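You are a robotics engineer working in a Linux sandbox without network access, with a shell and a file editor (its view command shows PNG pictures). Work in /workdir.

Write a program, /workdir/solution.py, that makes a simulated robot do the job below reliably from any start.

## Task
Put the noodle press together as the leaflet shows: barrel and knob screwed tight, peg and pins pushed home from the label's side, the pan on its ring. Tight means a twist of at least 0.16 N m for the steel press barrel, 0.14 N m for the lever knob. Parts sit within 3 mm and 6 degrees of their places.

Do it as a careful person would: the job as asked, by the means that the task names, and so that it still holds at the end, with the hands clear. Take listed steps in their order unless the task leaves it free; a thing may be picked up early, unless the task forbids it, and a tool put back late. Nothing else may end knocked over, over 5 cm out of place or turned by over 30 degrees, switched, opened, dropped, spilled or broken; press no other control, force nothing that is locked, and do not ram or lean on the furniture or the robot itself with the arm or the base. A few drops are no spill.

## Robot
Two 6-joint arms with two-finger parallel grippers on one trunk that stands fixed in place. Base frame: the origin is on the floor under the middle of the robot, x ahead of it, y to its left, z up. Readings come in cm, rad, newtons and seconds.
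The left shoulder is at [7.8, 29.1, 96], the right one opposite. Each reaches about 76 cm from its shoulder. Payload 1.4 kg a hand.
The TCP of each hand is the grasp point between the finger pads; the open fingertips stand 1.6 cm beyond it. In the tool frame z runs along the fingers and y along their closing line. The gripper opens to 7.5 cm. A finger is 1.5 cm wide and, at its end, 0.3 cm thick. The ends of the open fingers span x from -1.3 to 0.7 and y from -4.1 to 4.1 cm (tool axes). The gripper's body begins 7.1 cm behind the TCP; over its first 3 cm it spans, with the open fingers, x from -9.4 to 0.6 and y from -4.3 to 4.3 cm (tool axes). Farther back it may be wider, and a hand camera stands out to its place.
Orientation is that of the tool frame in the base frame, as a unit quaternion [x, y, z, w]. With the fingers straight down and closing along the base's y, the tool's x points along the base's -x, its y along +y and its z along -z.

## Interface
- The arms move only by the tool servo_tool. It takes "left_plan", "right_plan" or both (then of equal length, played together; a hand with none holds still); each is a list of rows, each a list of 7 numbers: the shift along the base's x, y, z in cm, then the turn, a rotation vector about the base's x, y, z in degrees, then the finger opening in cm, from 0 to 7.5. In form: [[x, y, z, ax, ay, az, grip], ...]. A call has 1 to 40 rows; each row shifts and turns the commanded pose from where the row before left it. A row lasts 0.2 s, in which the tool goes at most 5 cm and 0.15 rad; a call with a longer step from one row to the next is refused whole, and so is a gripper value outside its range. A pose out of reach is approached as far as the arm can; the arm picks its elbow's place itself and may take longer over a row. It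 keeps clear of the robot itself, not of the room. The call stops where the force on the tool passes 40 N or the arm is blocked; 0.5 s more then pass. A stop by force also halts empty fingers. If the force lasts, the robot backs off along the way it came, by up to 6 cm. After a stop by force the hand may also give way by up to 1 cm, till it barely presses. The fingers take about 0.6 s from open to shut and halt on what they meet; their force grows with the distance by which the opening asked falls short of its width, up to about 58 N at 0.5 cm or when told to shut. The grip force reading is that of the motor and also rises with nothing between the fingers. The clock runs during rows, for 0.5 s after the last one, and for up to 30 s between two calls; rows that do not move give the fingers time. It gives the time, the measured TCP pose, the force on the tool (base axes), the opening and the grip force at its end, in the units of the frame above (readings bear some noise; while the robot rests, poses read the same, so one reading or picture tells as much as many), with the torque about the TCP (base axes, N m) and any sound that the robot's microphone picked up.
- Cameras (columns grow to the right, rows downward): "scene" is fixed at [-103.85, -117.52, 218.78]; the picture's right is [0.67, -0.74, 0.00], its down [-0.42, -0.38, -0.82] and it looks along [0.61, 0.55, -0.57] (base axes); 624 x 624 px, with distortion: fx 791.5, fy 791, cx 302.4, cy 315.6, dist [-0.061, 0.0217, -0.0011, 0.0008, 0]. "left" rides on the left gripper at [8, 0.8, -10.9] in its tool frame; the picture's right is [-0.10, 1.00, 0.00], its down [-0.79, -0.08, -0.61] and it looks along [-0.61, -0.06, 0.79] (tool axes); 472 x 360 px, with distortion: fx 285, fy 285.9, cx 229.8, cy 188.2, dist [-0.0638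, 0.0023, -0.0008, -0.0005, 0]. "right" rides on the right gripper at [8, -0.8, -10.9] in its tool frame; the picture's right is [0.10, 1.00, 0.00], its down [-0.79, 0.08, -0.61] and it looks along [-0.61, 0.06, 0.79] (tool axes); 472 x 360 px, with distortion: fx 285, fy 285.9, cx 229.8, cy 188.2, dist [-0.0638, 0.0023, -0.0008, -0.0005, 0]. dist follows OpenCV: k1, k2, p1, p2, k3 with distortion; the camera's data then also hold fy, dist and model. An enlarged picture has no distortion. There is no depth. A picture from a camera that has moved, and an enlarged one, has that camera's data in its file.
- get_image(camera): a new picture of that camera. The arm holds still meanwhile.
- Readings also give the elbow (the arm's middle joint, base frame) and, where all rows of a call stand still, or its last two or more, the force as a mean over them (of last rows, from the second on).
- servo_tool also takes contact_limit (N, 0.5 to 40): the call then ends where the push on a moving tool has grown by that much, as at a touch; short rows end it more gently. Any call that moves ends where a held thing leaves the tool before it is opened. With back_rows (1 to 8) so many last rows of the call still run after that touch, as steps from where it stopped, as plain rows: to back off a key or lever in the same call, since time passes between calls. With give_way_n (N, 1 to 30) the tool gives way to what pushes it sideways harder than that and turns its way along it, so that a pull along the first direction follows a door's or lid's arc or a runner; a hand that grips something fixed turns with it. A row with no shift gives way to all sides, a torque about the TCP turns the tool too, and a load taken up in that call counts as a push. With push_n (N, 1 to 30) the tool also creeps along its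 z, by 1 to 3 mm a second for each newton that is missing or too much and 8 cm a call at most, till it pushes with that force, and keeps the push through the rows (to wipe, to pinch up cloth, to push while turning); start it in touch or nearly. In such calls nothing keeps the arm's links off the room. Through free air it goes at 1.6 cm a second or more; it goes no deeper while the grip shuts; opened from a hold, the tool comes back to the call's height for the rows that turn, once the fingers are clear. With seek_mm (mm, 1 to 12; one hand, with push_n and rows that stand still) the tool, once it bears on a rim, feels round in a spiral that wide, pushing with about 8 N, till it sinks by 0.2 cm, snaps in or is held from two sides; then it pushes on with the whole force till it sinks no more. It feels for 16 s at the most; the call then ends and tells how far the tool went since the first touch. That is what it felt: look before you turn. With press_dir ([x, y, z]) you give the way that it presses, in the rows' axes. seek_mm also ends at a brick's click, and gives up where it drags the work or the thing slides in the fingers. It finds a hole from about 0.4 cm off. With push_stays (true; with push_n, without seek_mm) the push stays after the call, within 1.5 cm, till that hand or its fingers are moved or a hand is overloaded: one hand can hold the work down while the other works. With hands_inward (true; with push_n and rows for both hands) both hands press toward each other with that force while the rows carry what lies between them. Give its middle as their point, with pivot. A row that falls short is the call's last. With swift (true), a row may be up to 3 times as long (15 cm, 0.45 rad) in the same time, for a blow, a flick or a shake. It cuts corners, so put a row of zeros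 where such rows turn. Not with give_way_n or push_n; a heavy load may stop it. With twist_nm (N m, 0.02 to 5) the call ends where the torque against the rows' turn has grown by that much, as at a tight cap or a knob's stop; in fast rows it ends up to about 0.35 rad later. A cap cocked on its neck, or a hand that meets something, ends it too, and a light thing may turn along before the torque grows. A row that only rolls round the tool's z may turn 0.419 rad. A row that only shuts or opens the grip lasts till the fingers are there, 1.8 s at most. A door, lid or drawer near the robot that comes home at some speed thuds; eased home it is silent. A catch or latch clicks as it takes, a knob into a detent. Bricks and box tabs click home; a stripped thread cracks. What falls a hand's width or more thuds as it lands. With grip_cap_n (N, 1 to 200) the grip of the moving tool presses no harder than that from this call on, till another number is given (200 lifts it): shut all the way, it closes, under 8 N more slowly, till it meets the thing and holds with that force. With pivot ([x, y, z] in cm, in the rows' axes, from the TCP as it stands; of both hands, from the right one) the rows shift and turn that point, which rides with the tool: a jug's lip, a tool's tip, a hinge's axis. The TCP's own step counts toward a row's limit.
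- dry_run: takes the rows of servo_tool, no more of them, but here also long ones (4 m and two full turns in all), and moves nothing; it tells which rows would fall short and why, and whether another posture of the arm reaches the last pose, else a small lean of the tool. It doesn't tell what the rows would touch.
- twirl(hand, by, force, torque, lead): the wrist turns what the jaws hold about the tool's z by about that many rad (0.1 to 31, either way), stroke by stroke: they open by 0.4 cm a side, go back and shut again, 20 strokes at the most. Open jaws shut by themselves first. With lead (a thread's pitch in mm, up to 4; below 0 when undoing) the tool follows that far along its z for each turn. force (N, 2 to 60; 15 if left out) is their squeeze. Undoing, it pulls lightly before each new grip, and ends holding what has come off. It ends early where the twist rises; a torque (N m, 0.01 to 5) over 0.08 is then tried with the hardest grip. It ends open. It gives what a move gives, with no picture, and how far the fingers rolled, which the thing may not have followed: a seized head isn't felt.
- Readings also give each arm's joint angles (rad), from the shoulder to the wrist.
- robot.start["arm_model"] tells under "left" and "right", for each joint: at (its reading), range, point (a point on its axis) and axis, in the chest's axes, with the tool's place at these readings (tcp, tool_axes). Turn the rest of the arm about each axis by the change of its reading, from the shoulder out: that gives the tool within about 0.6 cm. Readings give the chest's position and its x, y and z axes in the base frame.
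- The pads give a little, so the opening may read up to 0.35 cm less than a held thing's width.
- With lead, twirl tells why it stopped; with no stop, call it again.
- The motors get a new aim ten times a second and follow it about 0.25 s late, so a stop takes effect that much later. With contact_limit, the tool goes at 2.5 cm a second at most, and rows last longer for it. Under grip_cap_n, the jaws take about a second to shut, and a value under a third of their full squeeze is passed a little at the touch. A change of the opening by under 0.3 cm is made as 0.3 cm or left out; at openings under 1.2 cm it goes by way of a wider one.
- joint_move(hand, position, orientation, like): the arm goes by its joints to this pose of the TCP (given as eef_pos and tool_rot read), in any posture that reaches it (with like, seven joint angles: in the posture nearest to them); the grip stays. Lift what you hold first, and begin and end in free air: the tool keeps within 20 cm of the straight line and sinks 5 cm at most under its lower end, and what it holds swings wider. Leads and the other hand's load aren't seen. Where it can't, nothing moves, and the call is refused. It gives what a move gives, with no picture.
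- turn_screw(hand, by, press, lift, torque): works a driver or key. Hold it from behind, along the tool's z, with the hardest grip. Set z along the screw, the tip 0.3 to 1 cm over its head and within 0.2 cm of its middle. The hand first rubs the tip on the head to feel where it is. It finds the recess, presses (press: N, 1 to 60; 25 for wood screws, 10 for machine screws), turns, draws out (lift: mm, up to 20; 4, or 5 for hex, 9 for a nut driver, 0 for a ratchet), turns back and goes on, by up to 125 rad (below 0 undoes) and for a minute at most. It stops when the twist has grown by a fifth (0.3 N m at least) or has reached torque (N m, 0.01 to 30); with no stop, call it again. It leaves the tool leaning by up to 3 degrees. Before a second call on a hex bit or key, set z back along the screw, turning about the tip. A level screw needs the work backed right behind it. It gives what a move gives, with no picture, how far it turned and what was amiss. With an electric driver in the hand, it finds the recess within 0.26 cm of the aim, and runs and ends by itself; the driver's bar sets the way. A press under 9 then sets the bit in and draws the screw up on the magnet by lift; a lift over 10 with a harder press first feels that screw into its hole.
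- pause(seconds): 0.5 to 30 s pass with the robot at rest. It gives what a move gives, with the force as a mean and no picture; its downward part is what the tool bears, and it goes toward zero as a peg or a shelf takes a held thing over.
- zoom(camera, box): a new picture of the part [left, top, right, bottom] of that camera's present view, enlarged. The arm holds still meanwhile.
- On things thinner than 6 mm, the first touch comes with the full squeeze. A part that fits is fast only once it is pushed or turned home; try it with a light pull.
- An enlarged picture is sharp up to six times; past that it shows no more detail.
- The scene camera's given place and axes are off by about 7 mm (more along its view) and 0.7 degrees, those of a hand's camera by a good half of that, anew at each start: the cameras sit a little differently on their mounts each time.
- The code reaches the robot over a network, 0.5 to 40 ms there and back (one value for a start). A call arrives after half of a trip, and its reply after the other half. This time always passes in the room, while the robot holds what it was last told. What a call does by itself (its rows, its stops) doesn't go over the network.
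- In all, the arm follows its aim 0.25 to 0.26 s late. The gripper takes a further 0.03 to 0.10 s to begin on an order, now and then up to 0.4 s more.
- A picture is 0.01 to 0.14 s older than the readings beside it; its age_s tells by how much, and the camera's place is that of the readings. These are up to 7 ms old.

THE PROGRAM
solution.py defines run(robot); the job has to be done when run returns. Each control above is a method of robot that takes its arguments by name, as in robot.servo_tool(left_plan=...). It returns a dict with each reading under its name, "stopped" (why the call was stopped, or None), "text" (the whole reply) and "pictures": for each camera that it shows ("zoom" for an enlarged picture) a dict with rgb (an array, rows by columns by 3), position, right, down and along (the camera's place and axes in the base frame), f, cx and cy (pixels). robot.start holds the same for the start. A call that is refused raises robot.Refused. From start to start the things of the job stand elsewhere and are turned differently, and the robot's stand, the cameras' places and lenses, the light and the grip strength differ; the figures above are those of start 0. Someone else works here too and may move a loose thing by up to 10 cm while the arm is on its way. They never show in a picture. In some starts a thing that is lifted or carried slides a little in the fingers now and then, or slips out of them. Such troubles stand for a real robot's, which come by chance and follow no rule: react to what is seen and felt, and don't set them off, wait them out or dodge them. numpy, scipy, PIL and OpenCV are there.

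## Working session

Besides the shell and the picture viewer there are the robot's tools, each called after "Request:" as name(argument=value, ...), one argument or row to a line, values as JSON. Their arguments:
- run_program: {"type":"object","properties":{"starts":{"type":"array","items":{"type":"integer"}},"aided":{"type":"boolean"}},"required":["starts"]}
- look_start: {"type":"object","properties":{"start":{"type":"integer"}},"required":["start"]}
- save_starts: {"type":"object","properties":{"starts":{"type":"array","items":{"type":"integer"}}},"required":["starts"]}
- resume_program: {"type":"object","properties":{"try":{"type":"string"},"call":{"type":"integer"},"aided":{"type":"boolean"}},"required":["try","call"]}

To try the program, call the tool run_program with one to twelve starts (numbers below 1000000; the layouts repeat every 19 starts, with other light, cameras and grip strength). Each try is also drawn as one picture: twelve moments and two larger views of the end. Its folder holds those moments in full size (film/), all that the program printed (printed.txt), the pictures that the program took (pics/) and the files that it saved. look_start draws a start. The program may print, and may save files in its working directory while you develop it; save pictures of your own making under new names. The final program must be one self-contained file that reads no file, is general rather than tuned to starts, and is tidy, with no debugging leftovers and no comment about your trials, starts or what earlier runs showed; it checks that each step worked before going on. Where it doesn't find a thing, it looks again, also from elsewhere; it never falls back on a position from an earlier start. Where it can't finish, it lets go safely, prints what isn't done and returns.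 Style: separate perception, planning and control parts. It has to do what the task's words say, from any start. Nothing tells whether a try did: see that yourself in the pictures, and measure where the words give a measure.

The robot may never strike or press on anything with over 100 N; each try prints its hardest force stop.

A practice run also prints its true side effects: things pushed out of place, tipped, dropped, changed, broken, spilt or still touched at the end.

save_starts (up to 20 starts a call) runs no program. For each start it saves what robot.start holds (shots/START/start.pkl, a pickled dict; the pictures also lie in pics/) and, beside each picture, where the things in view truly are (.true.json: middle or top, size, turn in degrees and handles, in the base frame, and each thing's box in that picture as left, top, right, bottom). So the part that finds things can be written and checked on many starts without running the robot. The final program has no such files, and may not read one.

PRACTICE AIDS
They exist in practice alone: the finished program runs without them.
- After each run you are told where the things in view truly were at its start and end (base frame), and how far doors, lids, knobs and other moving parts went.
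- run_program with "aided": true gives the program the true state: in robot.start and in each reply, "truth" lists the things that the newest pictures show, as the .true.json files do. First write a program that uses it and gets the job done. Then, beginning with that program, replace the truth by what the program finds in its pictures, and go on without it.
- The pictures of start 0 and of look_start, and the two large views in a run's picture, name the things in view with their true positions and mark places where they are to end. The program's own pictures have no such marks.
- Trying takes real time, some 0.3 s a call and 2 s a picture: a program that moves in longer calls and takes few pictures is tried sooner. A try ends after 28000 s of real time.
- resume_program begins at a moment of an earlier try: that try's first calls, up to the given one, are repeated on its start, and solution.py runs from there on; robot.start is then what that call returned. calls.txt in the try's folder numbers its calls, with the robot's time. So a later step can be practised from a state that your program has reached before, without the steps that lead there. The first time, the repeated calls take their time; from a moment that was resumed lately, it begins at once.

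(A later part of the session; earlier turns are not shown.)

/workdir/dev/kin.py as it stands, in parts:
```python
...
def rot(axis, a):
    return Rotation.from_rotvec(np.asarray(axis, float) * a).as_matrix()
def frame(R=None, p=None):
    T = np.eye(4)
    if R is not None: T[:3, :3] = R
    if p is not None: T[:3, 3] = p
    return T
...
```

```bash
cd /workdir; cat $(ls -d runs/* | tail -1)/printed.txt | sed "s/'name': 'noodle press stand', //" | head -24
```

```text
left t 1.7 cmd [ 38.   24.5 101. ] err [-0.14 -0.33 -0.18] [-0.42  1.47  0.39] F [4.2, -1.4, 2.6] None []
left t 3.5 cmd [50.  24.5 99. ] err [ 0.03 -0.19  0.27] [ 0.09 -0.73  0.13] F [-8.3, 1.0, -3.3] None []
left t 4.8 cmd [52.4 24.5 90.5] err [-0.09 -0.11  1.2 ] [ 0.32 -0.39  0.17] F [1.4, -0.6, 2.0] None []
left t 6.7 cmd [52.4 24.5 90.5] err [0.08 0.1  1.11] [ 0.33 -0.87  1.45] F [1.3, -1.4, 2.0] None []
3.61
left t 8.0 cmd [52.4 24.5 91.5] err [0.06 0.1  0.16] [ 0.33 -0.87  1.45] F [-2.4, -1.5, -1.6] None []
[{'centre': [52.9, 15.2, 83.9], 'size': [30.0, 15.0, 19.9], 'yaw': -87.0, 'tilt': 0, 'foot_top_z': [74.0, 93.9]}]
left t 9.4 cmd [52.4 24.5 92.5] err [ 0.03  0.08 -0.82] [ 0.4  -0.51  1.7 ] F [-8.3, -0.7, -8.7] None []
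[{'centre': [52.9, 15.2, 83.9], 'size': [30.0, 15.0, 19.9], 'yaw': -87.0, 'tilt': 0, 'foot_top_z': [74.0, 93.9]}]
left t 10.7 cmd [52.4 24.5 93.5] err [-0.02  0.13 -1.75] [0.6  0.42 1.85] F [-6.5, -0.9, -9.2] None []
[{'centre': [52.9, 15.2, 83.9], 'size': [30.0, 15.0, 19.9], 'yaw': -88.0, 'tilt': 0, 'foot_top_z': [74.0, 93.9]}]
left t 12.0 cmd [52.4 24.5 94.5] err [-0.39  0.29 -2.52] [1.06 1.7  1.93] F [-8.6, 0.7, -12.5] None []
[{'centre': [52.4, 15.5, 84.1], 'size': [30.0, 15.0, 19.9], 'yaw': -88.0, 'tilt': 0, 'foot_top_z': [74.0, 94.2]}]
left t 13.4 cmd [52.4 24.5 95.5] err [-0.6   0.58 -3.01] [2.1  2.98 1.3 ] F [-10.1, 1.4, -13.3] None []
[{'centre': [52.1, 15.9, 84.4], 'size': [30.0, 15.0, 19.9], 'yaw': -89.0, 'tilt': 2, 'foot_top_z': [74.0, 94.7]}]
left t 14.7 cmd [52.4 24.5 96.5] err [-1.    0.99 -3.34] [3.42 4.01 1.07] F [-10.4, 1.4, -16.0] None []
[{'centre': [51.5, 16.5, 84.8], 'size': [30.0, 15.0, 19.9], 'yaw': -89.0, 'tilt': 3, 'foot_top_z': [74.0, 95.5]}]
left t 16.0 cmd [52.4 24.5 95.5] err [-0.91  1.   -2.35] [3.46 3.9  0.84] F [2.5, -0.2, -6.9] None []
left t 17.4 cmd [52.4 24.5 94.5] err [-0.95  1.16 -1.97] [2.44 4.13 0.66] F [6.8, 0.8, -1.6] None []
left t 18.7 cmd [52.4 24.5 93.5] err [-0.87  1.01 -1.76] [1.09 4.24 0.43] F [10.6, 2.4, 0.3] None []
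left t 20.0 cmd [52.4 24.5 92.5] err [-0.87  1.01 -0.81] [0.96 3.43 0.52] F [9.8, 0.8, 3.3] None []
left t 21.3 cmd [52.4 24.5 91.5] err [-0.87  1.01  0.1 ] [0.96 2.64 0.52] F [7.2, 1.4, 6.5] None []
[{'centre': [51.6, 16.4, 83.9], 'size': [30.0, 15.0, 19.9], 'yaw': -89.0, 'tilt': 0, 'foot_top_z': [74.0, 93.9]}]
left t 22.6 cmd [52.4 25.7 91.5] err [-0.86  0.15  0.13] [0.8  2.51 0.72] F [6.1, -2.0, 5.6] None []
```

```bash
cd /workdir
cat > dev/geo.py <<'EOF'
import numpy as np, cv2
from scipy.spatial import ConvexHull
from kin import *
def inv(T):
    return frame(T[:3,:3].T, -T[:3,:3].T@T[:3,3])
def apply(T,P): return np.asarray(P)@T[:3,:3].T+T[:3,3]
def flat(x,y,yaw,z=74.0): return frame(rot([0,0,1],yaw),[x,y,z])
def twist(v): return frame(Rotation.from_rotvec(v[3:]).as_matrix(), v[:3])
class Shape:
    def __init__(s, step=0.25):
        s.step=step; s.pts=np.zeros((0,3)); s.dirs=np.zeros((0,3)); s.hulls=[]; s.planes=[]; s.cones=[]
    def line(s,a,b):
        a,b=np.array(a,float),np.array(b,float); L=np.linalg.norm(b-a); n=max(1,int(round(L/s.step-0.5)))
        s.pts=np.vstack([s.pts,a+(b-a)*((np.arange(n)+.75)/(n+.5))[:,None]]); s.dirs=np.vstack([s.dirs,np.tile((b-a)/L,(n,1))]); return s
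    def loop(s,P):
        for a,b in zip(P,np.roll(P,-1,0)): s.line(a,b)
        return s
    def ring(s,c,r,axis=2):
        n=max(12,int(round(2*np.pi*r/s.step))); a=np.arange(n)*2*np.pi/n; E=np.eye(3); u,v=E[(axis+1)%3],E[(axis+2)%3]
        s.pts=np.vstack([s.pts,c+r*(np.outer(np.cos(a),u)+np.outer(np.sin(a),v))]); s.dirs=np.vstack([s.dirs,np.outer(-np.sin(a),u)+np.outer(np.cos(a),v)]); return s
    def solid(s,P):
        H=ConvexHull(P); s.hulls.append(np.array(P,float)[H.vertices]); s.planes.append(np.unique(np.round(H.equations,4),axis=0)); return s
    def prism(s,outline,lo,hi,axis=2,solid=True,edges=True):
        A,B=(np.insert(np.array(outline,float),axis,h,1) for h in (lo,hi))
        if edges:
            s.loop(A); s.loop(B)
            for a,b in zip(A,B): s.line(a,b)
        return s.solid(np.vstack([A,B])) if solid else s
    def box(s,x0,x1,y0,y1,z0,z1,**k): return s.prism([(x0,y0),(x1,y0),(x1,y1),(x0,y1)],z0,z1,**k)
    def lathe(s,profile,rings,axis=2,at=(0,0,0)):
        at=np.array(at,float); E=np.eye(3); a=np.arange(16)*np.pi/8; C=np.outer(np.cos(a),E[(axis+1)%3])+np.outer(np.sin(a),E[(axis+2)%3])
        for (r0,h0),(r1,h1) in zip(profile,profile[1:]): s.cones.append((at,E[axis],r0,h0,r1,h1))
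        for i in rings: s.ring(at+E[axis]*profile[i][1],profile[i][0],axis)
        return s.solid(np.vstack([at+E[axis]*h+r*C for r,h in profile]))
    def edges(s,eye,fixed=None):
        P,D=[s.pts],[s.dirs]
        for at,ax,r0,h0,r1,h1 in s.cones:
            e=eye-at; he=e@ax; e=e-he*ax; d=np.linalg.norm(e); c=(r0+(r1-r0)/(h1-h0)*(he-h0))/max(d,1e-9)
            if abs(c)>=0.98: continue
            n=max(1,int(round(np.hypot(h1-h0,r1-r0)/s.step-.5))); t=((np.arange(n)+.75)/(n+.5))[:,None]
            for sg in (1,-1):
                u=c*e/d+sg*np.sqrt(1-c*c)*np.cross(ax,e/d); a,b=at+ax*h0+r0*u,at+ax*h1+r1*u
                P.append(a+(b-a)*t); D.append(np.tile((b-a)/np.linalg.norm(b-a),(n,1)))
        return np.vstack(P),np.vstack(D)
    def hides(s,eye,P,grow=-0.03):
        out=np.zeros(len(P),bool)
        for E in s.planes:
            a=P@E[:,:3].T+E[:,3]-grow; b=eye@E[:,:3].T+E[:,3]-grow
            with np.errstate(divide='ignore',invalid='ignore'): t=a/(a-b)
            out|=~((a>0)&(b>0)).any(1)&(np.where(a>0,t,0).max(1)<np.where(b>0,t,1).min(1))
        return out
class Pic:
    def __init__(s,p):
        s.f=np.array([p['f'],p.get('fy',p['f'])],float); s.c=np.array([p['cx'],p['cy']],float); rgb=np.ascontiguousarray(p['rgb'])
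        if p.get('dist') is not None:
            K=np.array([[s.f[0],0,s.c[0]],[0,s.f[1],s.c[1]],[0,0,1]]); rgb=cv2.undistort(rgb,K,np.array(p['dist'],float))
        s.rgb=rgb; s.h,s.w=rgb.shape[:2]
        U,_,V=np.linalg.svd(np.array([p['right'],p['down'],p['along']],float).T); s.T=frame(U@V,p['position'])
        s.img=cv2.GaussianBlur(np.log(rgb.astype(np.float32)+20),(0,0),.7)
    def proj(s,Pc): return Pc[...,:2]/np.maximum(Pc[...,2:],1e-3)*s.f+s.c
    def peaks(s,uv,n,reach):
        k=np.arange(-reach-2,reach+3,dtype=np.float32); t=np.stack([-n[:,1],n[:,0]],1); prof=0
        for o in (-2,0,2):
            g=(uv[:,None]+o*t[:,None]+k[None,:,None]*n[:,None]).astype(np.float32)
            prof=prof+cv2.remap(s.img,g[...,0],g[...,1],cv2.INTER_LINEAR,borderMode=cv2.BORDER_REPLICATE)/3
        g=np.linalg.norm(prof[:,2:]-prof[:,:-2],axis=2)/2
        a,b,c=g[:,:-2],g[:,1:-1],g[:,2:]
        off=k[2:-2]+.5*(a-c)/np.minimum(a-2*b+c,-1e-6)
        return off,np.where((b>a)&(b>=c),b,0)
def visible(pic,Tco,shape,others=()):
    eye=inv(Tco)[:3,3]; P,D=shape.edges(eye); Pc=apply(Tco,P); uv=pic.proj(Pc)
    ok=(Pc[:,2]>2)&(uv>4).all(1)&(uv<[pic.w-5,pic.h-5]).all(1)
    ok[ok]=~shape.hides(eye,P[ok])
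    for sh,T in others:
        Ti=inv(T); ok[ok]=~sh.hides(Ti[:3,3],apply(Ti,Pc[ok]),.1)
    d=pic.proj(Pc+.01*D@Tco[:3,:3].T)-uv; L=np.linalg.norm(d,axis=1); ok&=L>.25*.01*pic.f[0]/np.maximum(Pc[:,2],1)
    n=np.stack([d[:,1],-d[:,0]],1)/np.maximum(L,1e-9)[:,None]
    return ok,P,uv,n
def match(pic,uv,n,reach):
    off,g=pic.peaks(uv,n,reach)
    sc=np.minimum(g,.25)*np.exp(-.5*(off/(reach*.6))**2); i=sc.argmax(1); r=np.arange(len(uv))
    return off[r,i],g[r,i]
def draw(pic,Tco,shape,im=None,col=(0,255,255),others=(),k=1):
    im=cv2.resize(pic.rgb,None,fx=k,fy=k,interpolation=cv2.INTER_CUBIC) if im is None else im
    ok,P,uv,n=visible(pic,Tco,shape,others)
    for u in uv[ok]: cv2.circle(im,tuple(np.round(((u+.5)*k-.5)*16).astype(int)),12,col,-1,cv2.LINE_AA,4)
    return im
EOF
cat > dev/shapefit.py <<'EOF'
from geo import *
import pickle
np.set_printoptions(precision=3, suppress=True, linewidth=160)
def hexa(flat_,x=0,turn=0): return [(x+flat_/2/np.cos(np.pi/6)*np.cos(a),flat_/2/np.cos(np.pi/6)*np.sin(a)) for a in np.arange(6)*np.pi/3+turn]
def fit(build,par,free,views,reaches=(25,12,6,4,3,2,2),prior=.3,verbose=True):
    """views: list of [pics, T_co(shared by pics)]"""
    par=dict(par); p0=dict(par)
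    for it,reach in enumerate(reaches):
        fr=free if it>=1 else []
        sh=build(**par); shs=[build(**{**par,k:par[k]+1e-3}) for k in fr]
        rows=[];res=[];ws=[]
        for vi,(pics,T) in enumerate(views):
            eye=inv(T)[:3,3]; Ps=[s.edges(eye)[0] for s in shs]
            for pic in pics:
                ok,P,uv,n=visible(pic,T,sh,getattr(pic,'others',()))
                if ok.sum()<5: continue
                off,g=match(pic,uv[ok],n[ok],reach); J=np.zeros((ok.sum(),len(fr)+6*len(views)))
                for j,Q in enumerate(Ps):
                    if len(Q)==len(P): J[:,j]=((pic.proj(apply(T,Q[ok]))-uv[ok])*n[ok]).sum(1)/1e-3
                for j in range(6):
                    J[:,len(fr)+6*vi+j]=((pic.proj(apply(T@twist(np.eye(6)[j]*1e-4),P[ok]))-uv[ok])*n[ok]).sum(1)/1e-4
                rows.append(J);res.append(off);ws.append(np.clip((g-.015)/.05,0,1))
        J=np.vstack(rows);r=np.concatenate(res);w0=np.concatenate(ws); x=np.zeros(J.shape[1])
        lam=np.r_[np.full(len(fr),1/prior**2),np.tile([1,1,1,1e4,1e4,1e3],len(views))]; b0=np.r_[[p0[k]-par[k] for k in fr],np.zeros(6*len(views))]
        for sc in (reach*.6,reach*.4,max(.5,reach*.25),max(.5,reach*.2)):
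            w=w0/(1+((r-J@x)/sc)**2)**2; H=J.T@(J*w[:,None])+np.diag(lam); x=np.linalg.solve(H,J.T@(w*r)+lam*b0)
        for j,k in enumerate(fr): par[k]+=x[j]
        for vi,v in enumerate(views): v[1]=v[1]@twist(x[len(fr)+6*vi:][:6])
    sd=np.sqrt(np.diag(np.linalg.inv(H)))
    if verbose: print('rms',np.sqrt((w*(r-J@x)**2).sum()/w.sum()).round(2),'inl',(w>.3).mean().round(2),' '.join(f'{k}={par[k]:.2f}' + (f'(±{sd[j]:.2f})' if sd[j]>.03 else '') for j,k in enumerate(free)))
    return par
def shift_search(pic,T,sh,R=60):
    ok,P,uv,n=visible(pic,T,sh); uv,n=uv[ok],n[ok]
    I=cv2.GaussianBlur(pic.img,(0,0),1.5); gx,gy=cv2.Sobel(I,-1,1,0)/8,cv2.Sobel(I,-1,0,1)/8
    S=np.zeros((2*R+1,2*R+1)); gx,gy=(np.pad(g,((R,R),(R,R),(0,0))) for g in (gx,gy))
    for (u,v),m in list(zip(np.round(uv).astype(int),n))[::max(1,len(uv)//400)]:
        S+=np.minimum(np.linalg.norm(gx[v:v+2*R+1,u:u+2*R+1]*m[0]+gy[v:v+2*R+1,u:u+2*R+1]*m[1],axis=2),.06)
    dv,du=np.array(np.unravel_index(S.argmax(),S.shape))-R
    return frame(None,[du*T[2,3]/pic.f[0],dv*T[2,3]/pic.f[1],0])@T
def scene_views(name,sh,runs,centre=(0,0,0),tilt=None):
    V=[]
    for f in runs:
        Z=pickle.load(open(f,'rb')); keys={str(t['centre']):t for t,p in Z if name in t['name']}
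        for k,t in keys.items():
            pics=[Pic(p) for u,p in Z if u==t]; W=flat(*t['centre'][:2],np.radians(t['yaw']),t['foot_top_z'][0])
            if tilt: W=frame(rot([0,0,1],np.radians(t['yaw']))@rot([1,0,0],-np.radians(t['tilt'])),t['centre'])
            W=W@frame(None,-np.array(centre)); T=inv(pics[-1].T)@W
            T=shift_search(pics[-1],T,sh,int(min(120,pics[-1].f[0]*.028))); V.append([pics,T])
    return V
RUNS=[f'runs/006_start{s}/zooms.pkl' for s in (17,2,16)]
def sheet(V,sh,out='/tmp/m.png',size=450,cols=4,which=-1):
    ims=[]
    for pics,T in V:
        pic=pics[which]; ok,P,uv,n=visible(pic,T,sh); lo,hi=uv[ok].min(0),uv[ok].max(0); c=(lo+hi)/2; w=(hi-lo).max()*.56; k=size/2/w
        im=cv2.warpAffine(pic.rgb,np.array([[k,0,size/2-k*c[0]],[0,k,size/2-k*c[1]]]),(size,size),flags=cv2.INTER_CUBIC)
        for u in uv[ok]: cv2.circle(im,tuple(np.round(((u-c)*k+size/2)*16).astype(int)),12,(0,255,255),-1,cv2.LINE_AA,4)
        ims.append(im)
    if out is None: return ims
    save(ims,out,cols)
def save(ims,out='/tmp/m.png',cols=4):
    ims=list(ims); cols=min(cols,len(ims))
    while len(ims)%cols: ims.append(ims[0]*0)
    cv2.imwrite(out,np.vstack([np.hstack(ims[i:i+cols]) for i in range(0,len(ims),cols)])[...,::-1])
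EOF
cat > /tmp/f1.py <<'EOF'
import sys; sys.path.insert(0,'dev')
from shapefit import *
def stand(bx=15,by=7.5,bz=1.4,lx0=10.1,lx1=12.9,ly0=6.2,ly1=3.8,z0=7.5,z1=11.5,mx=14,my=4,px0=-11.3,px1=-7.7,py=.9,pz=18.5,lipx=-10.6,lipz=19.9,hx=4,hf=5.2,ox0=-11.6,ox1=-7.4,oy0=.95,oy1=2.75,pegx=-9.5,pegz=9.5,pegr=.45,la=-6,lb=0,lc=8,ld=11,rr=4,rx=4):
    s=Shape(.3)
    s.box(-bx,bx,-by,by,0,bz).box(-mx,mx,-my,my,z0,z1).box(px0,px1,-py,py,z1,pz).box(px0,lipx,-py,py,pz,lipz)
    for a,b in((lx0,lx1),(-lx1,-lx0)): s.prism([(-ly0,bz),(ly0,bz),(ly1,z0),(-ly1,z0)],a,b,0)
    s.loop(np.insert(hexa(hf,hx),2,z1,1))
    for g in (1,-1):
        s.loop([(ox0,g*oy0,z1),(ox1,g*oy0,z1),(ox1,g*oy1,z1),(ox0,g*oy1,z1)]); s.ring([pegx,g*my,pegz],pegr,1)
    s.loop([(la,-my,lc),(lb,-my,lc),(lb,-my,ld),(la,-my,ld)]); s.ring([rx,0,bz],rr)
    return s
import inspect
par={k:v.default for k,v in inspect.signature(stand).parameters.items()}
V=scene_views('stand',stand(),RUNS)
V0=[[p[-1:],T] for p,T in V]
par=fit(stand,par,[k for k in par if k not in('bx','by')],V0,reaches=(14,12,10,8,6,4,3,2))
V=[[a[0],b[1]] for a,b in zip(V,V0)]
par=fit(stand,par,[k for k in par if k not in('bx','by')],V,reaches=(4,6,4,3,2,2))
sheet(V,stand(**par),size=640)
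pickle.dump((par,V),open('/tmp/stand.pkl','wb'))
EOF
time python3 /tmp/f1.py
```

```text
rms 0.18 inl 0.75 bz=1.42 lx0=10.38 lx1=12.89 ly0=6.17 ly1=4.07 z0=7.15 z1=11.43 mx=14.02 my=4.01 px0=-11.50 px1=-7.95 py=0.90 pz=18.41 lipx=-10.86 lipz=19.86 hx=3.89 hf=4.93 ox0=-11.55 ox1=-7.51 oy0=1.01 oy1=2.63 pegx=-9.71(±0.04) pegz=9.62(±0.03) pegr=0.01 la=-5.47(±0.04) lb=-0.08(±0.05) lc=8.00(±0.30) ld=10.60 rr=4.33 rx=4.13
rms 0.21 inl 0.68 bz=1.42 lx0=10.36 lx1=12.91 ly0=6.15 ly1=4.06 z0=7.12 z1=11.40 mx=14.02 my=4.01 px0=-11.51 px1=-7.95 py=0.89 pz=18.37 lipx=-10.87 lipz=19.81 hx=3.88 hf=4.94 ox0=-11.56 ox1=-7.51 oy0=1.00 oy1=2.63 pegx=-9.67 pegz=9.56 pegr=-0.00 la=-5.45 lb=-0.11 lc=8.18 ld=10.56 rr=4.34 rx=4.14
real	0m2.947s
user	0m4.171s
sys	0m0.300s
```

View /tmp/m.png

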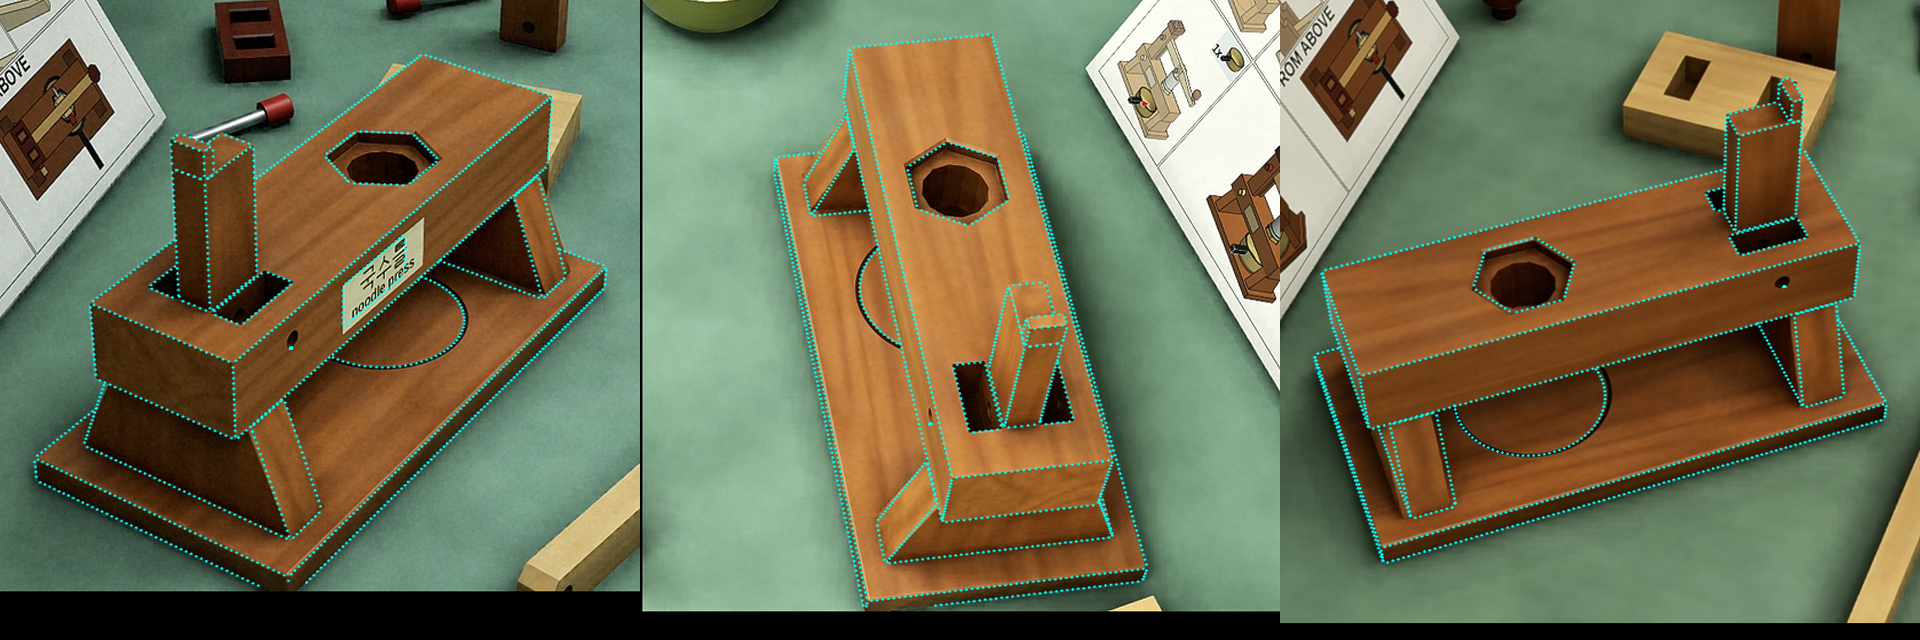

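```bash
cd /workdir; cat >> dev/shapefit.py <<'EOF'
def ortho(view,o,u,v,ur,vr,k=50,grid=1):
    pics,T=view; a,b=np.meshgrid(np.arange(ur[0],ur[1],1/k),np.arange(vr[1],vr[0],-1/k)); P=np.array(o)+a[...,None]*np.array(u)+b[...,None]*np.array(v)
    out=np.zeros(a.shape+(3,),np.uint8)
    for pic in sorted(pics,key=lambda p:p.f[0]):
        uv=pic.proj(apply(T,P)).astype(np.float32); m=(uv>0).all(-1)&(uv<[pic.w-1,pic.h-1]).all(-1)
        out[m]=cv2.remap(pic.rgb,uv[...,0],uv[...,1],cv2.INTER_CUBIC)[m]
    out=(255*(out/255.)**.7).astype(np.uint8)
    for x in np.arange(np.ceil(ur[0]),ur[1],grid):
        cv2.putText(out,f'{x:g}',(int((x-ur[0])*k)+2,12),0,.4,(255,255,0),1)
        for y in np.arange(np.ceil(vr[0]),vr[1],grid): cv2.drawMarker(out,(int(round((x-ur[0])*k)),int(round((vr[1]-y)*k))),(0,255,255),0,5)
    for y in np.arange(np.ceil(vr[0]),vr[1],grid): cv2.putText(out,f'{y:g}',(0,int((vr[1]-y)*k)),0,.4,(255,255,0),1)
    return out
import inspect
def defaults(f): return {k:v.default for k,v in inspect.signature(f).parameters.items()}
EOF
cat > /tmp/f2.py <<'EOF'
import sys; sys.path.insert(0,'dev')
from shapefit import *
par,V=pickle.load(open('/tmp/stand.pkl','rb'))
ims=[ortho(V[1],[0,0,11.4],[1,0,0],[0,1,0],(-14.5,9),(-4.2,4.2),60),ortho(V[0],[0,-4,0],[1,0,0],[0,0,1],(-14.5,9),(7,12),60)]
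cv2.imwrite('/tmp/m.png',np.vstack(ims)[...,::-1])
EOF
python3 /tmp/f2.py
```

```text
(no output)
```

View /tmp/m.png

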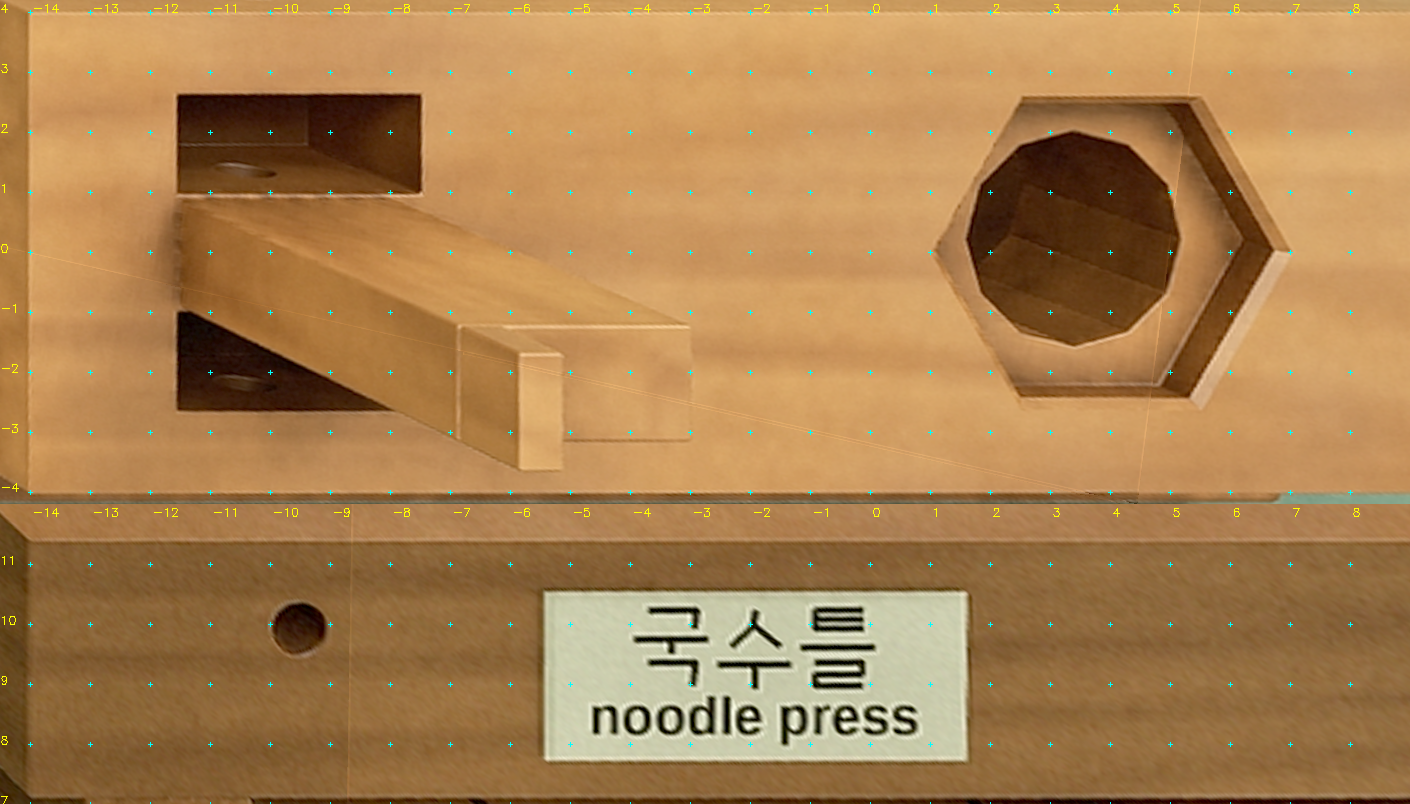

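```bash
cd /workdir; cat > /tmp/f3.py <<'EOF'
import sys; sys.path.insert(0,'dev')
from shapefit import *
def upright(w=2,t=.8,sh=15.2,tw=1.1,top=16.8,h0=1.5,h1=11.5,r=.43,b=.2):
    s=Shape(.2).box(-w,w,-t,t,b,sh).box(-tw,tw,-t,t,sh,top)
    for g in(1,-1): s.ring([0,g*t,h0],r,1).ring([0,g*t,h1],r,1)
    return s
def lever(x0=-14.05,x1=14.05,t=.9,h=2.6,c=.5,xk=2,xe=10,he=1.4,sx=12.4,sr=.3,sh=2.4,hx=-12.8,hz=1.3,r=.43,kx=.6):
    s=Shape(.25); s.prism([(x0+c,0),(x0,c),(x0,h-c),(x0+c,h),(xk,h),(xe,he),(x1,he),(x1,0)],-t,t,1,solid=False)
    s.prism([(x0+c,0),(x0,c),(x0,h-c),(x0+c,h),(xk,h),(xe,he),(xe,0)],-t,t,1,edges=False).box(xe,x1,-t,t,0,he,edges=False)
    s.lathe([(sr,he),(sr,sh)],[1],at=(sx,0,0))
    for g in(1,-1): s.ring([hx,g*t,hz],r,1)
    return s
def plunger(r=1.75,h=7,fx=1.15,f0=.95,f1=1.75,fz=6.6,top=10.1,hz=8.8,hr=.43):
    s=Shape(.15).lathe([(r,0.1),(r,h)],[0,1]).box(-fx,fx,f0,f1,fz,top).box(-fx,fx,-f1,-f0,fz,top)
    for y in(f0,f1,-f0,-f1): s.ring([0,y,hz],hr,1)
    return s
V=scene_views('upright',upright(),RUNS); pu=fit(upright,defaults(upright),['sh','tw','top','h0','h1','b'],V,reaches=(8,10,8,6,4,3,2)); ims=sheet(V,upright(**pu),None,300)
o=[ortho(V[i],[0,g*.8,0],[1,0,0],[0,0,1],(-3,3),(-.5,17.5),50) for i,g in ((1,1),(4,-1))]
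Vl=scene_views('press lever',lever(),RUNS); pl=fit(lever,defaults(lever),['c','xk','xe','he','sx','sh','hx'],Vl,reaches=(8,10,8,6,4,3,2),prior=1); ims+=sheet(Vl,lever(**pl),None,300)
Vp=scene_views('plunger',plunger(),RUNS); pp=fit(plunger,defaults(plunger),['r','h','fx','f0','f1','fz','hz'],Vp,reaches=(12,14,12,8,6,4,3,2)); ims+=sheet(Vp,plunger(**pp),None,300)
save(ims,cols=6)
o.append(ortho(Vp[0],[0,-1.75,0],[1,0,0],[0,0,1],(-3,3),(-.5,17.5),50))
a=np.hstack(o); g=np.sign(inv(Vl[0][1])[1,3]); b=ortho(Vl[0],[0,g*.9,0],[1,0,0],[0,0,1],(-15,15),(-.5,3.5),50)
cv2.imwrite('/tmp/m2.png',np.vstack([np.pad(a,((0,0),(0,b.shape[1]-a.shape[1]),(0,0))),b])[...,::-1])
pickle.dump((V,Vl,Vp),open('/tmp/v3.pkl','wb'))
EOF
python3 /tmp/f3.py
```

```text
rms 0.13 inl 0.74 sh=15.16(±0.13) tw=1.10(±0.30) top=16.97(±0.13) h0=1.54(±0.13) h1=11.43(±0.13) b=0.10(±0.13)
rms 0.13 inl 0.91 c=0.64 xk=2.76 xe=10.52(±0.09) he=1.60 sx=12.44 sh=2.63 hx=-12.73
rms 0.2 inl 0.74 r=1.75 h=7.51 fx=1.28 f0=0.95 f1=1.74 fz=6.92 hz=8.85
```

View /tmp/m.png

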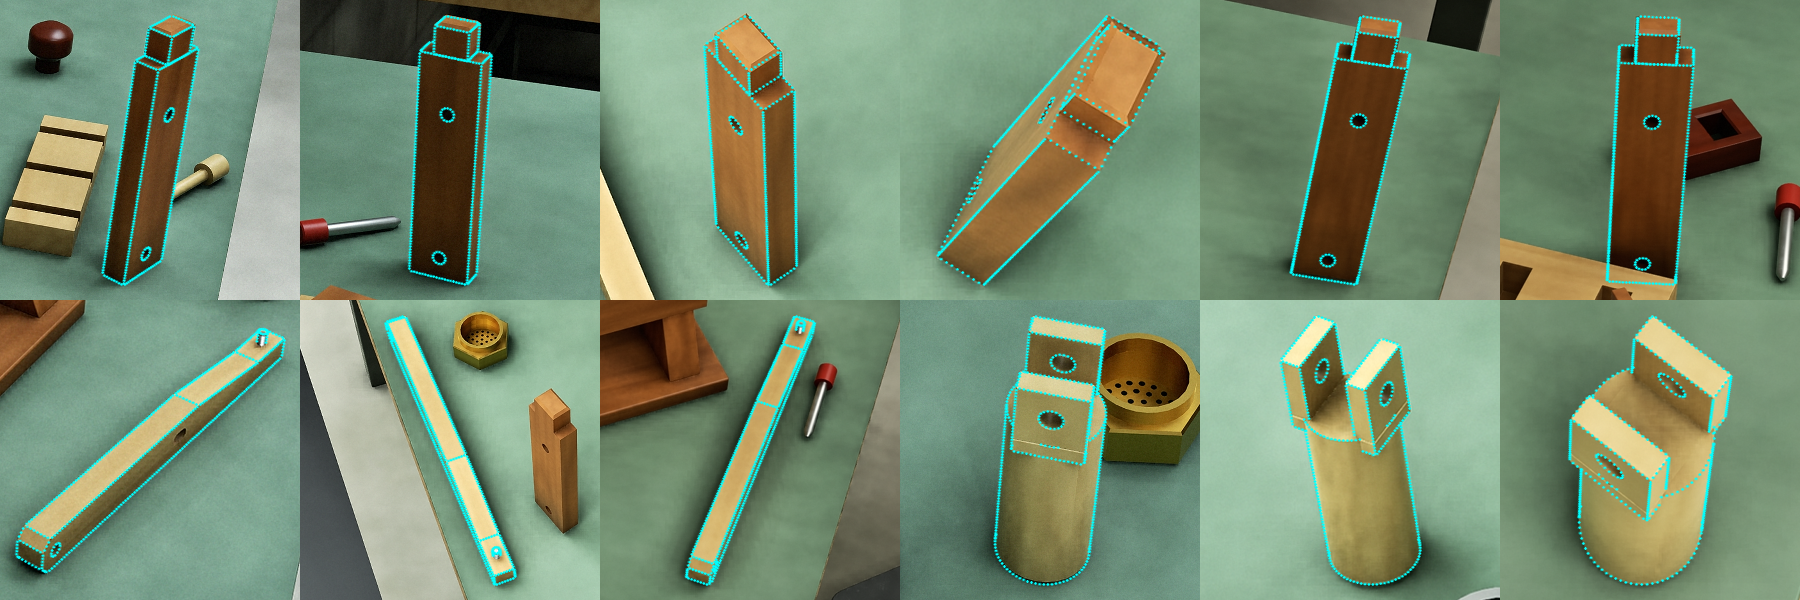

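View /tmp/m2.png

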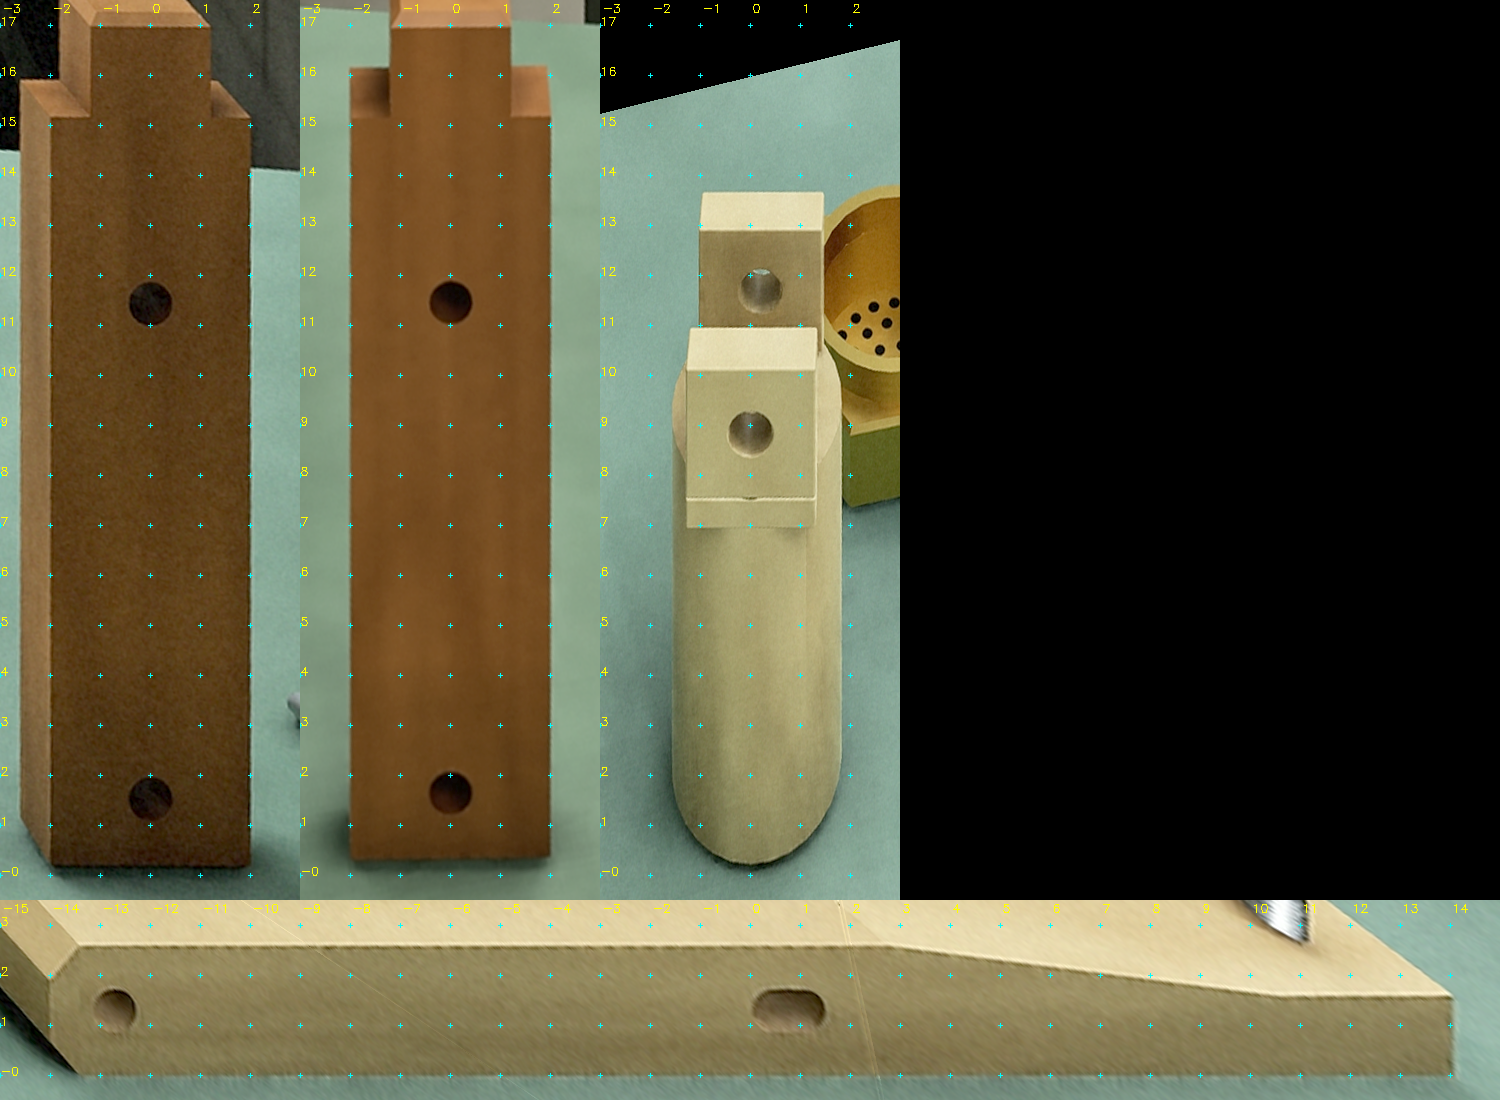

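```bash
cd /workdir; cat > /tmp/f4.py <<'EOF'
import sys; sys.path.insert(0,'dev')
from shapefit import *
def die(f=4.8,b=.1,h=1.5,ro=2.1,ri=1.8,top=2.5):
    return Shape(.12).prism(hexa(f),b,h).lathe([(ro,h),(ro,top)],[0,1]).ring([0,0,top],ri)
def barrel(rf=2.52,hf=.9,ro=2.25,ri=1.8,top=5,hc=1.1):
    return Shape(.12).lathe([(rf,0),(rf,hf)],[0,1]).lathe([(ro,hc),(ro,top)],[1]).ring([0,0,top],ri)
def head(w=2.1,l=3.8,h=1.8,a=1.35,y0=.85,y1=2.75):
    s=Shape(.12).box(-w,w,-l,l,0,h)
    for g in(1,-1): s.loop([(-a,g*y0,h),(a,g*y0,h),(a,g*y1,h),(-a,g*y1,h)])
    return s
def knob(rn=.9,hn=1.3,r1=1.2,h1=1.4,r=1.6,h2=1.8,h3=2.9,r4=1.2,h4=3.35,r5=.3,top=3.5):
    return Shape(.08).lathe([(rn,0),(rn,hn)],[0]).lathe([(r1,h1),(r,h2),(r,h3),(r4,h4),(r5,top)],[1])
def pin(rh=.8,y0=-3.7,y1=-1.9,r=.4,y2=3.1,rt=.2,y3=3.7):
    return Shape(.1).lathe([(rh,y0),(rh,y1)],[0,1],1).lathe([(r,y1),(r,y2),(rt,y3)],[2],1)
def peg(rh=.8,y0=-5.1,y1=-3.5,r=.4,y2=4.5,rt=.2,y3=5.1): return pin(rh,y0,y1,r,y2,rt,y3)
def pan(r=5.2,h=4,r0=4.6,h1=1,r1=5.15,hw=.7,z0=2.8,z1=3.8,l=12.2,hs=5.2):
    return Shape(.2).lathe([(r0,0),(r1,h1),(r,h)],[0,2]).box(-hw,hw,-l,-hs,z0,z1)
ims=[];VV={}
for name,f,free,c,tilt in (('die',die,['h','ro','ri'],(0,0,0),0),('barrel',barrel,['rf','hf','ro','ri'],(0,0,0),0),('head block',head,['a','y0','y1'],(0,0,0),0),('knob',knob,['rn','r1','h1','h2','h3','r4','h4'],(0,0,0),0),('steel pin',pin,['y1','r','y2','rt'],(0,0,0),1),('peg',peg,['y1','r','y2','rt'],(0,0,0),1),('pan',pan,['r0','h1','r1','hw','z0','z1'],(0,-3.5,0),0)):
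    V=scene_views(name,f(),RUNS,c,tilt); print(name,end=' '); p=fit(f,defaults(f),free,V,reaches=(12,14,12,8,6,4,3,2)); ims+=sheet(V,f(**p),None,310)[:3]
save(ims,cols=6)
EOF
python3 /tmp/f4.py
```

```text
die rms 0.16 inl 0.7 h=1.70 ro=2.05 ri=1.76
barrel rms 0.19 inl 0.76 rf=2.50 hf=0.78 ro=2.28 ri=1.76
head block rms 0.18 inl 0.67 a=1.35 y0=0.84 y1=2.77
knob rms 0.18 inl 0.83 rn=0.89 r1=1.19(±0.22) h1=1.40(±0.20) h2=1.77 h3=3.02(±0.03) r4=1.20(±0.23) h4=3.35(±0.19)
steel pin rms 0.28 inl 0.42 y1=-1.91 r=0.36 y2=3.16(±0.04) rt=0.08
peg rms 0.14 inl 0.76 y1=-3.42 r=0.40 y2=4.58(±0.04) rt=0.14
pan rms 0.26 inl 0.51 r0=4.36 h1=1.26 r1=4.90 hw=0.70(±0.30) z0=2.62 z1=3.98
```

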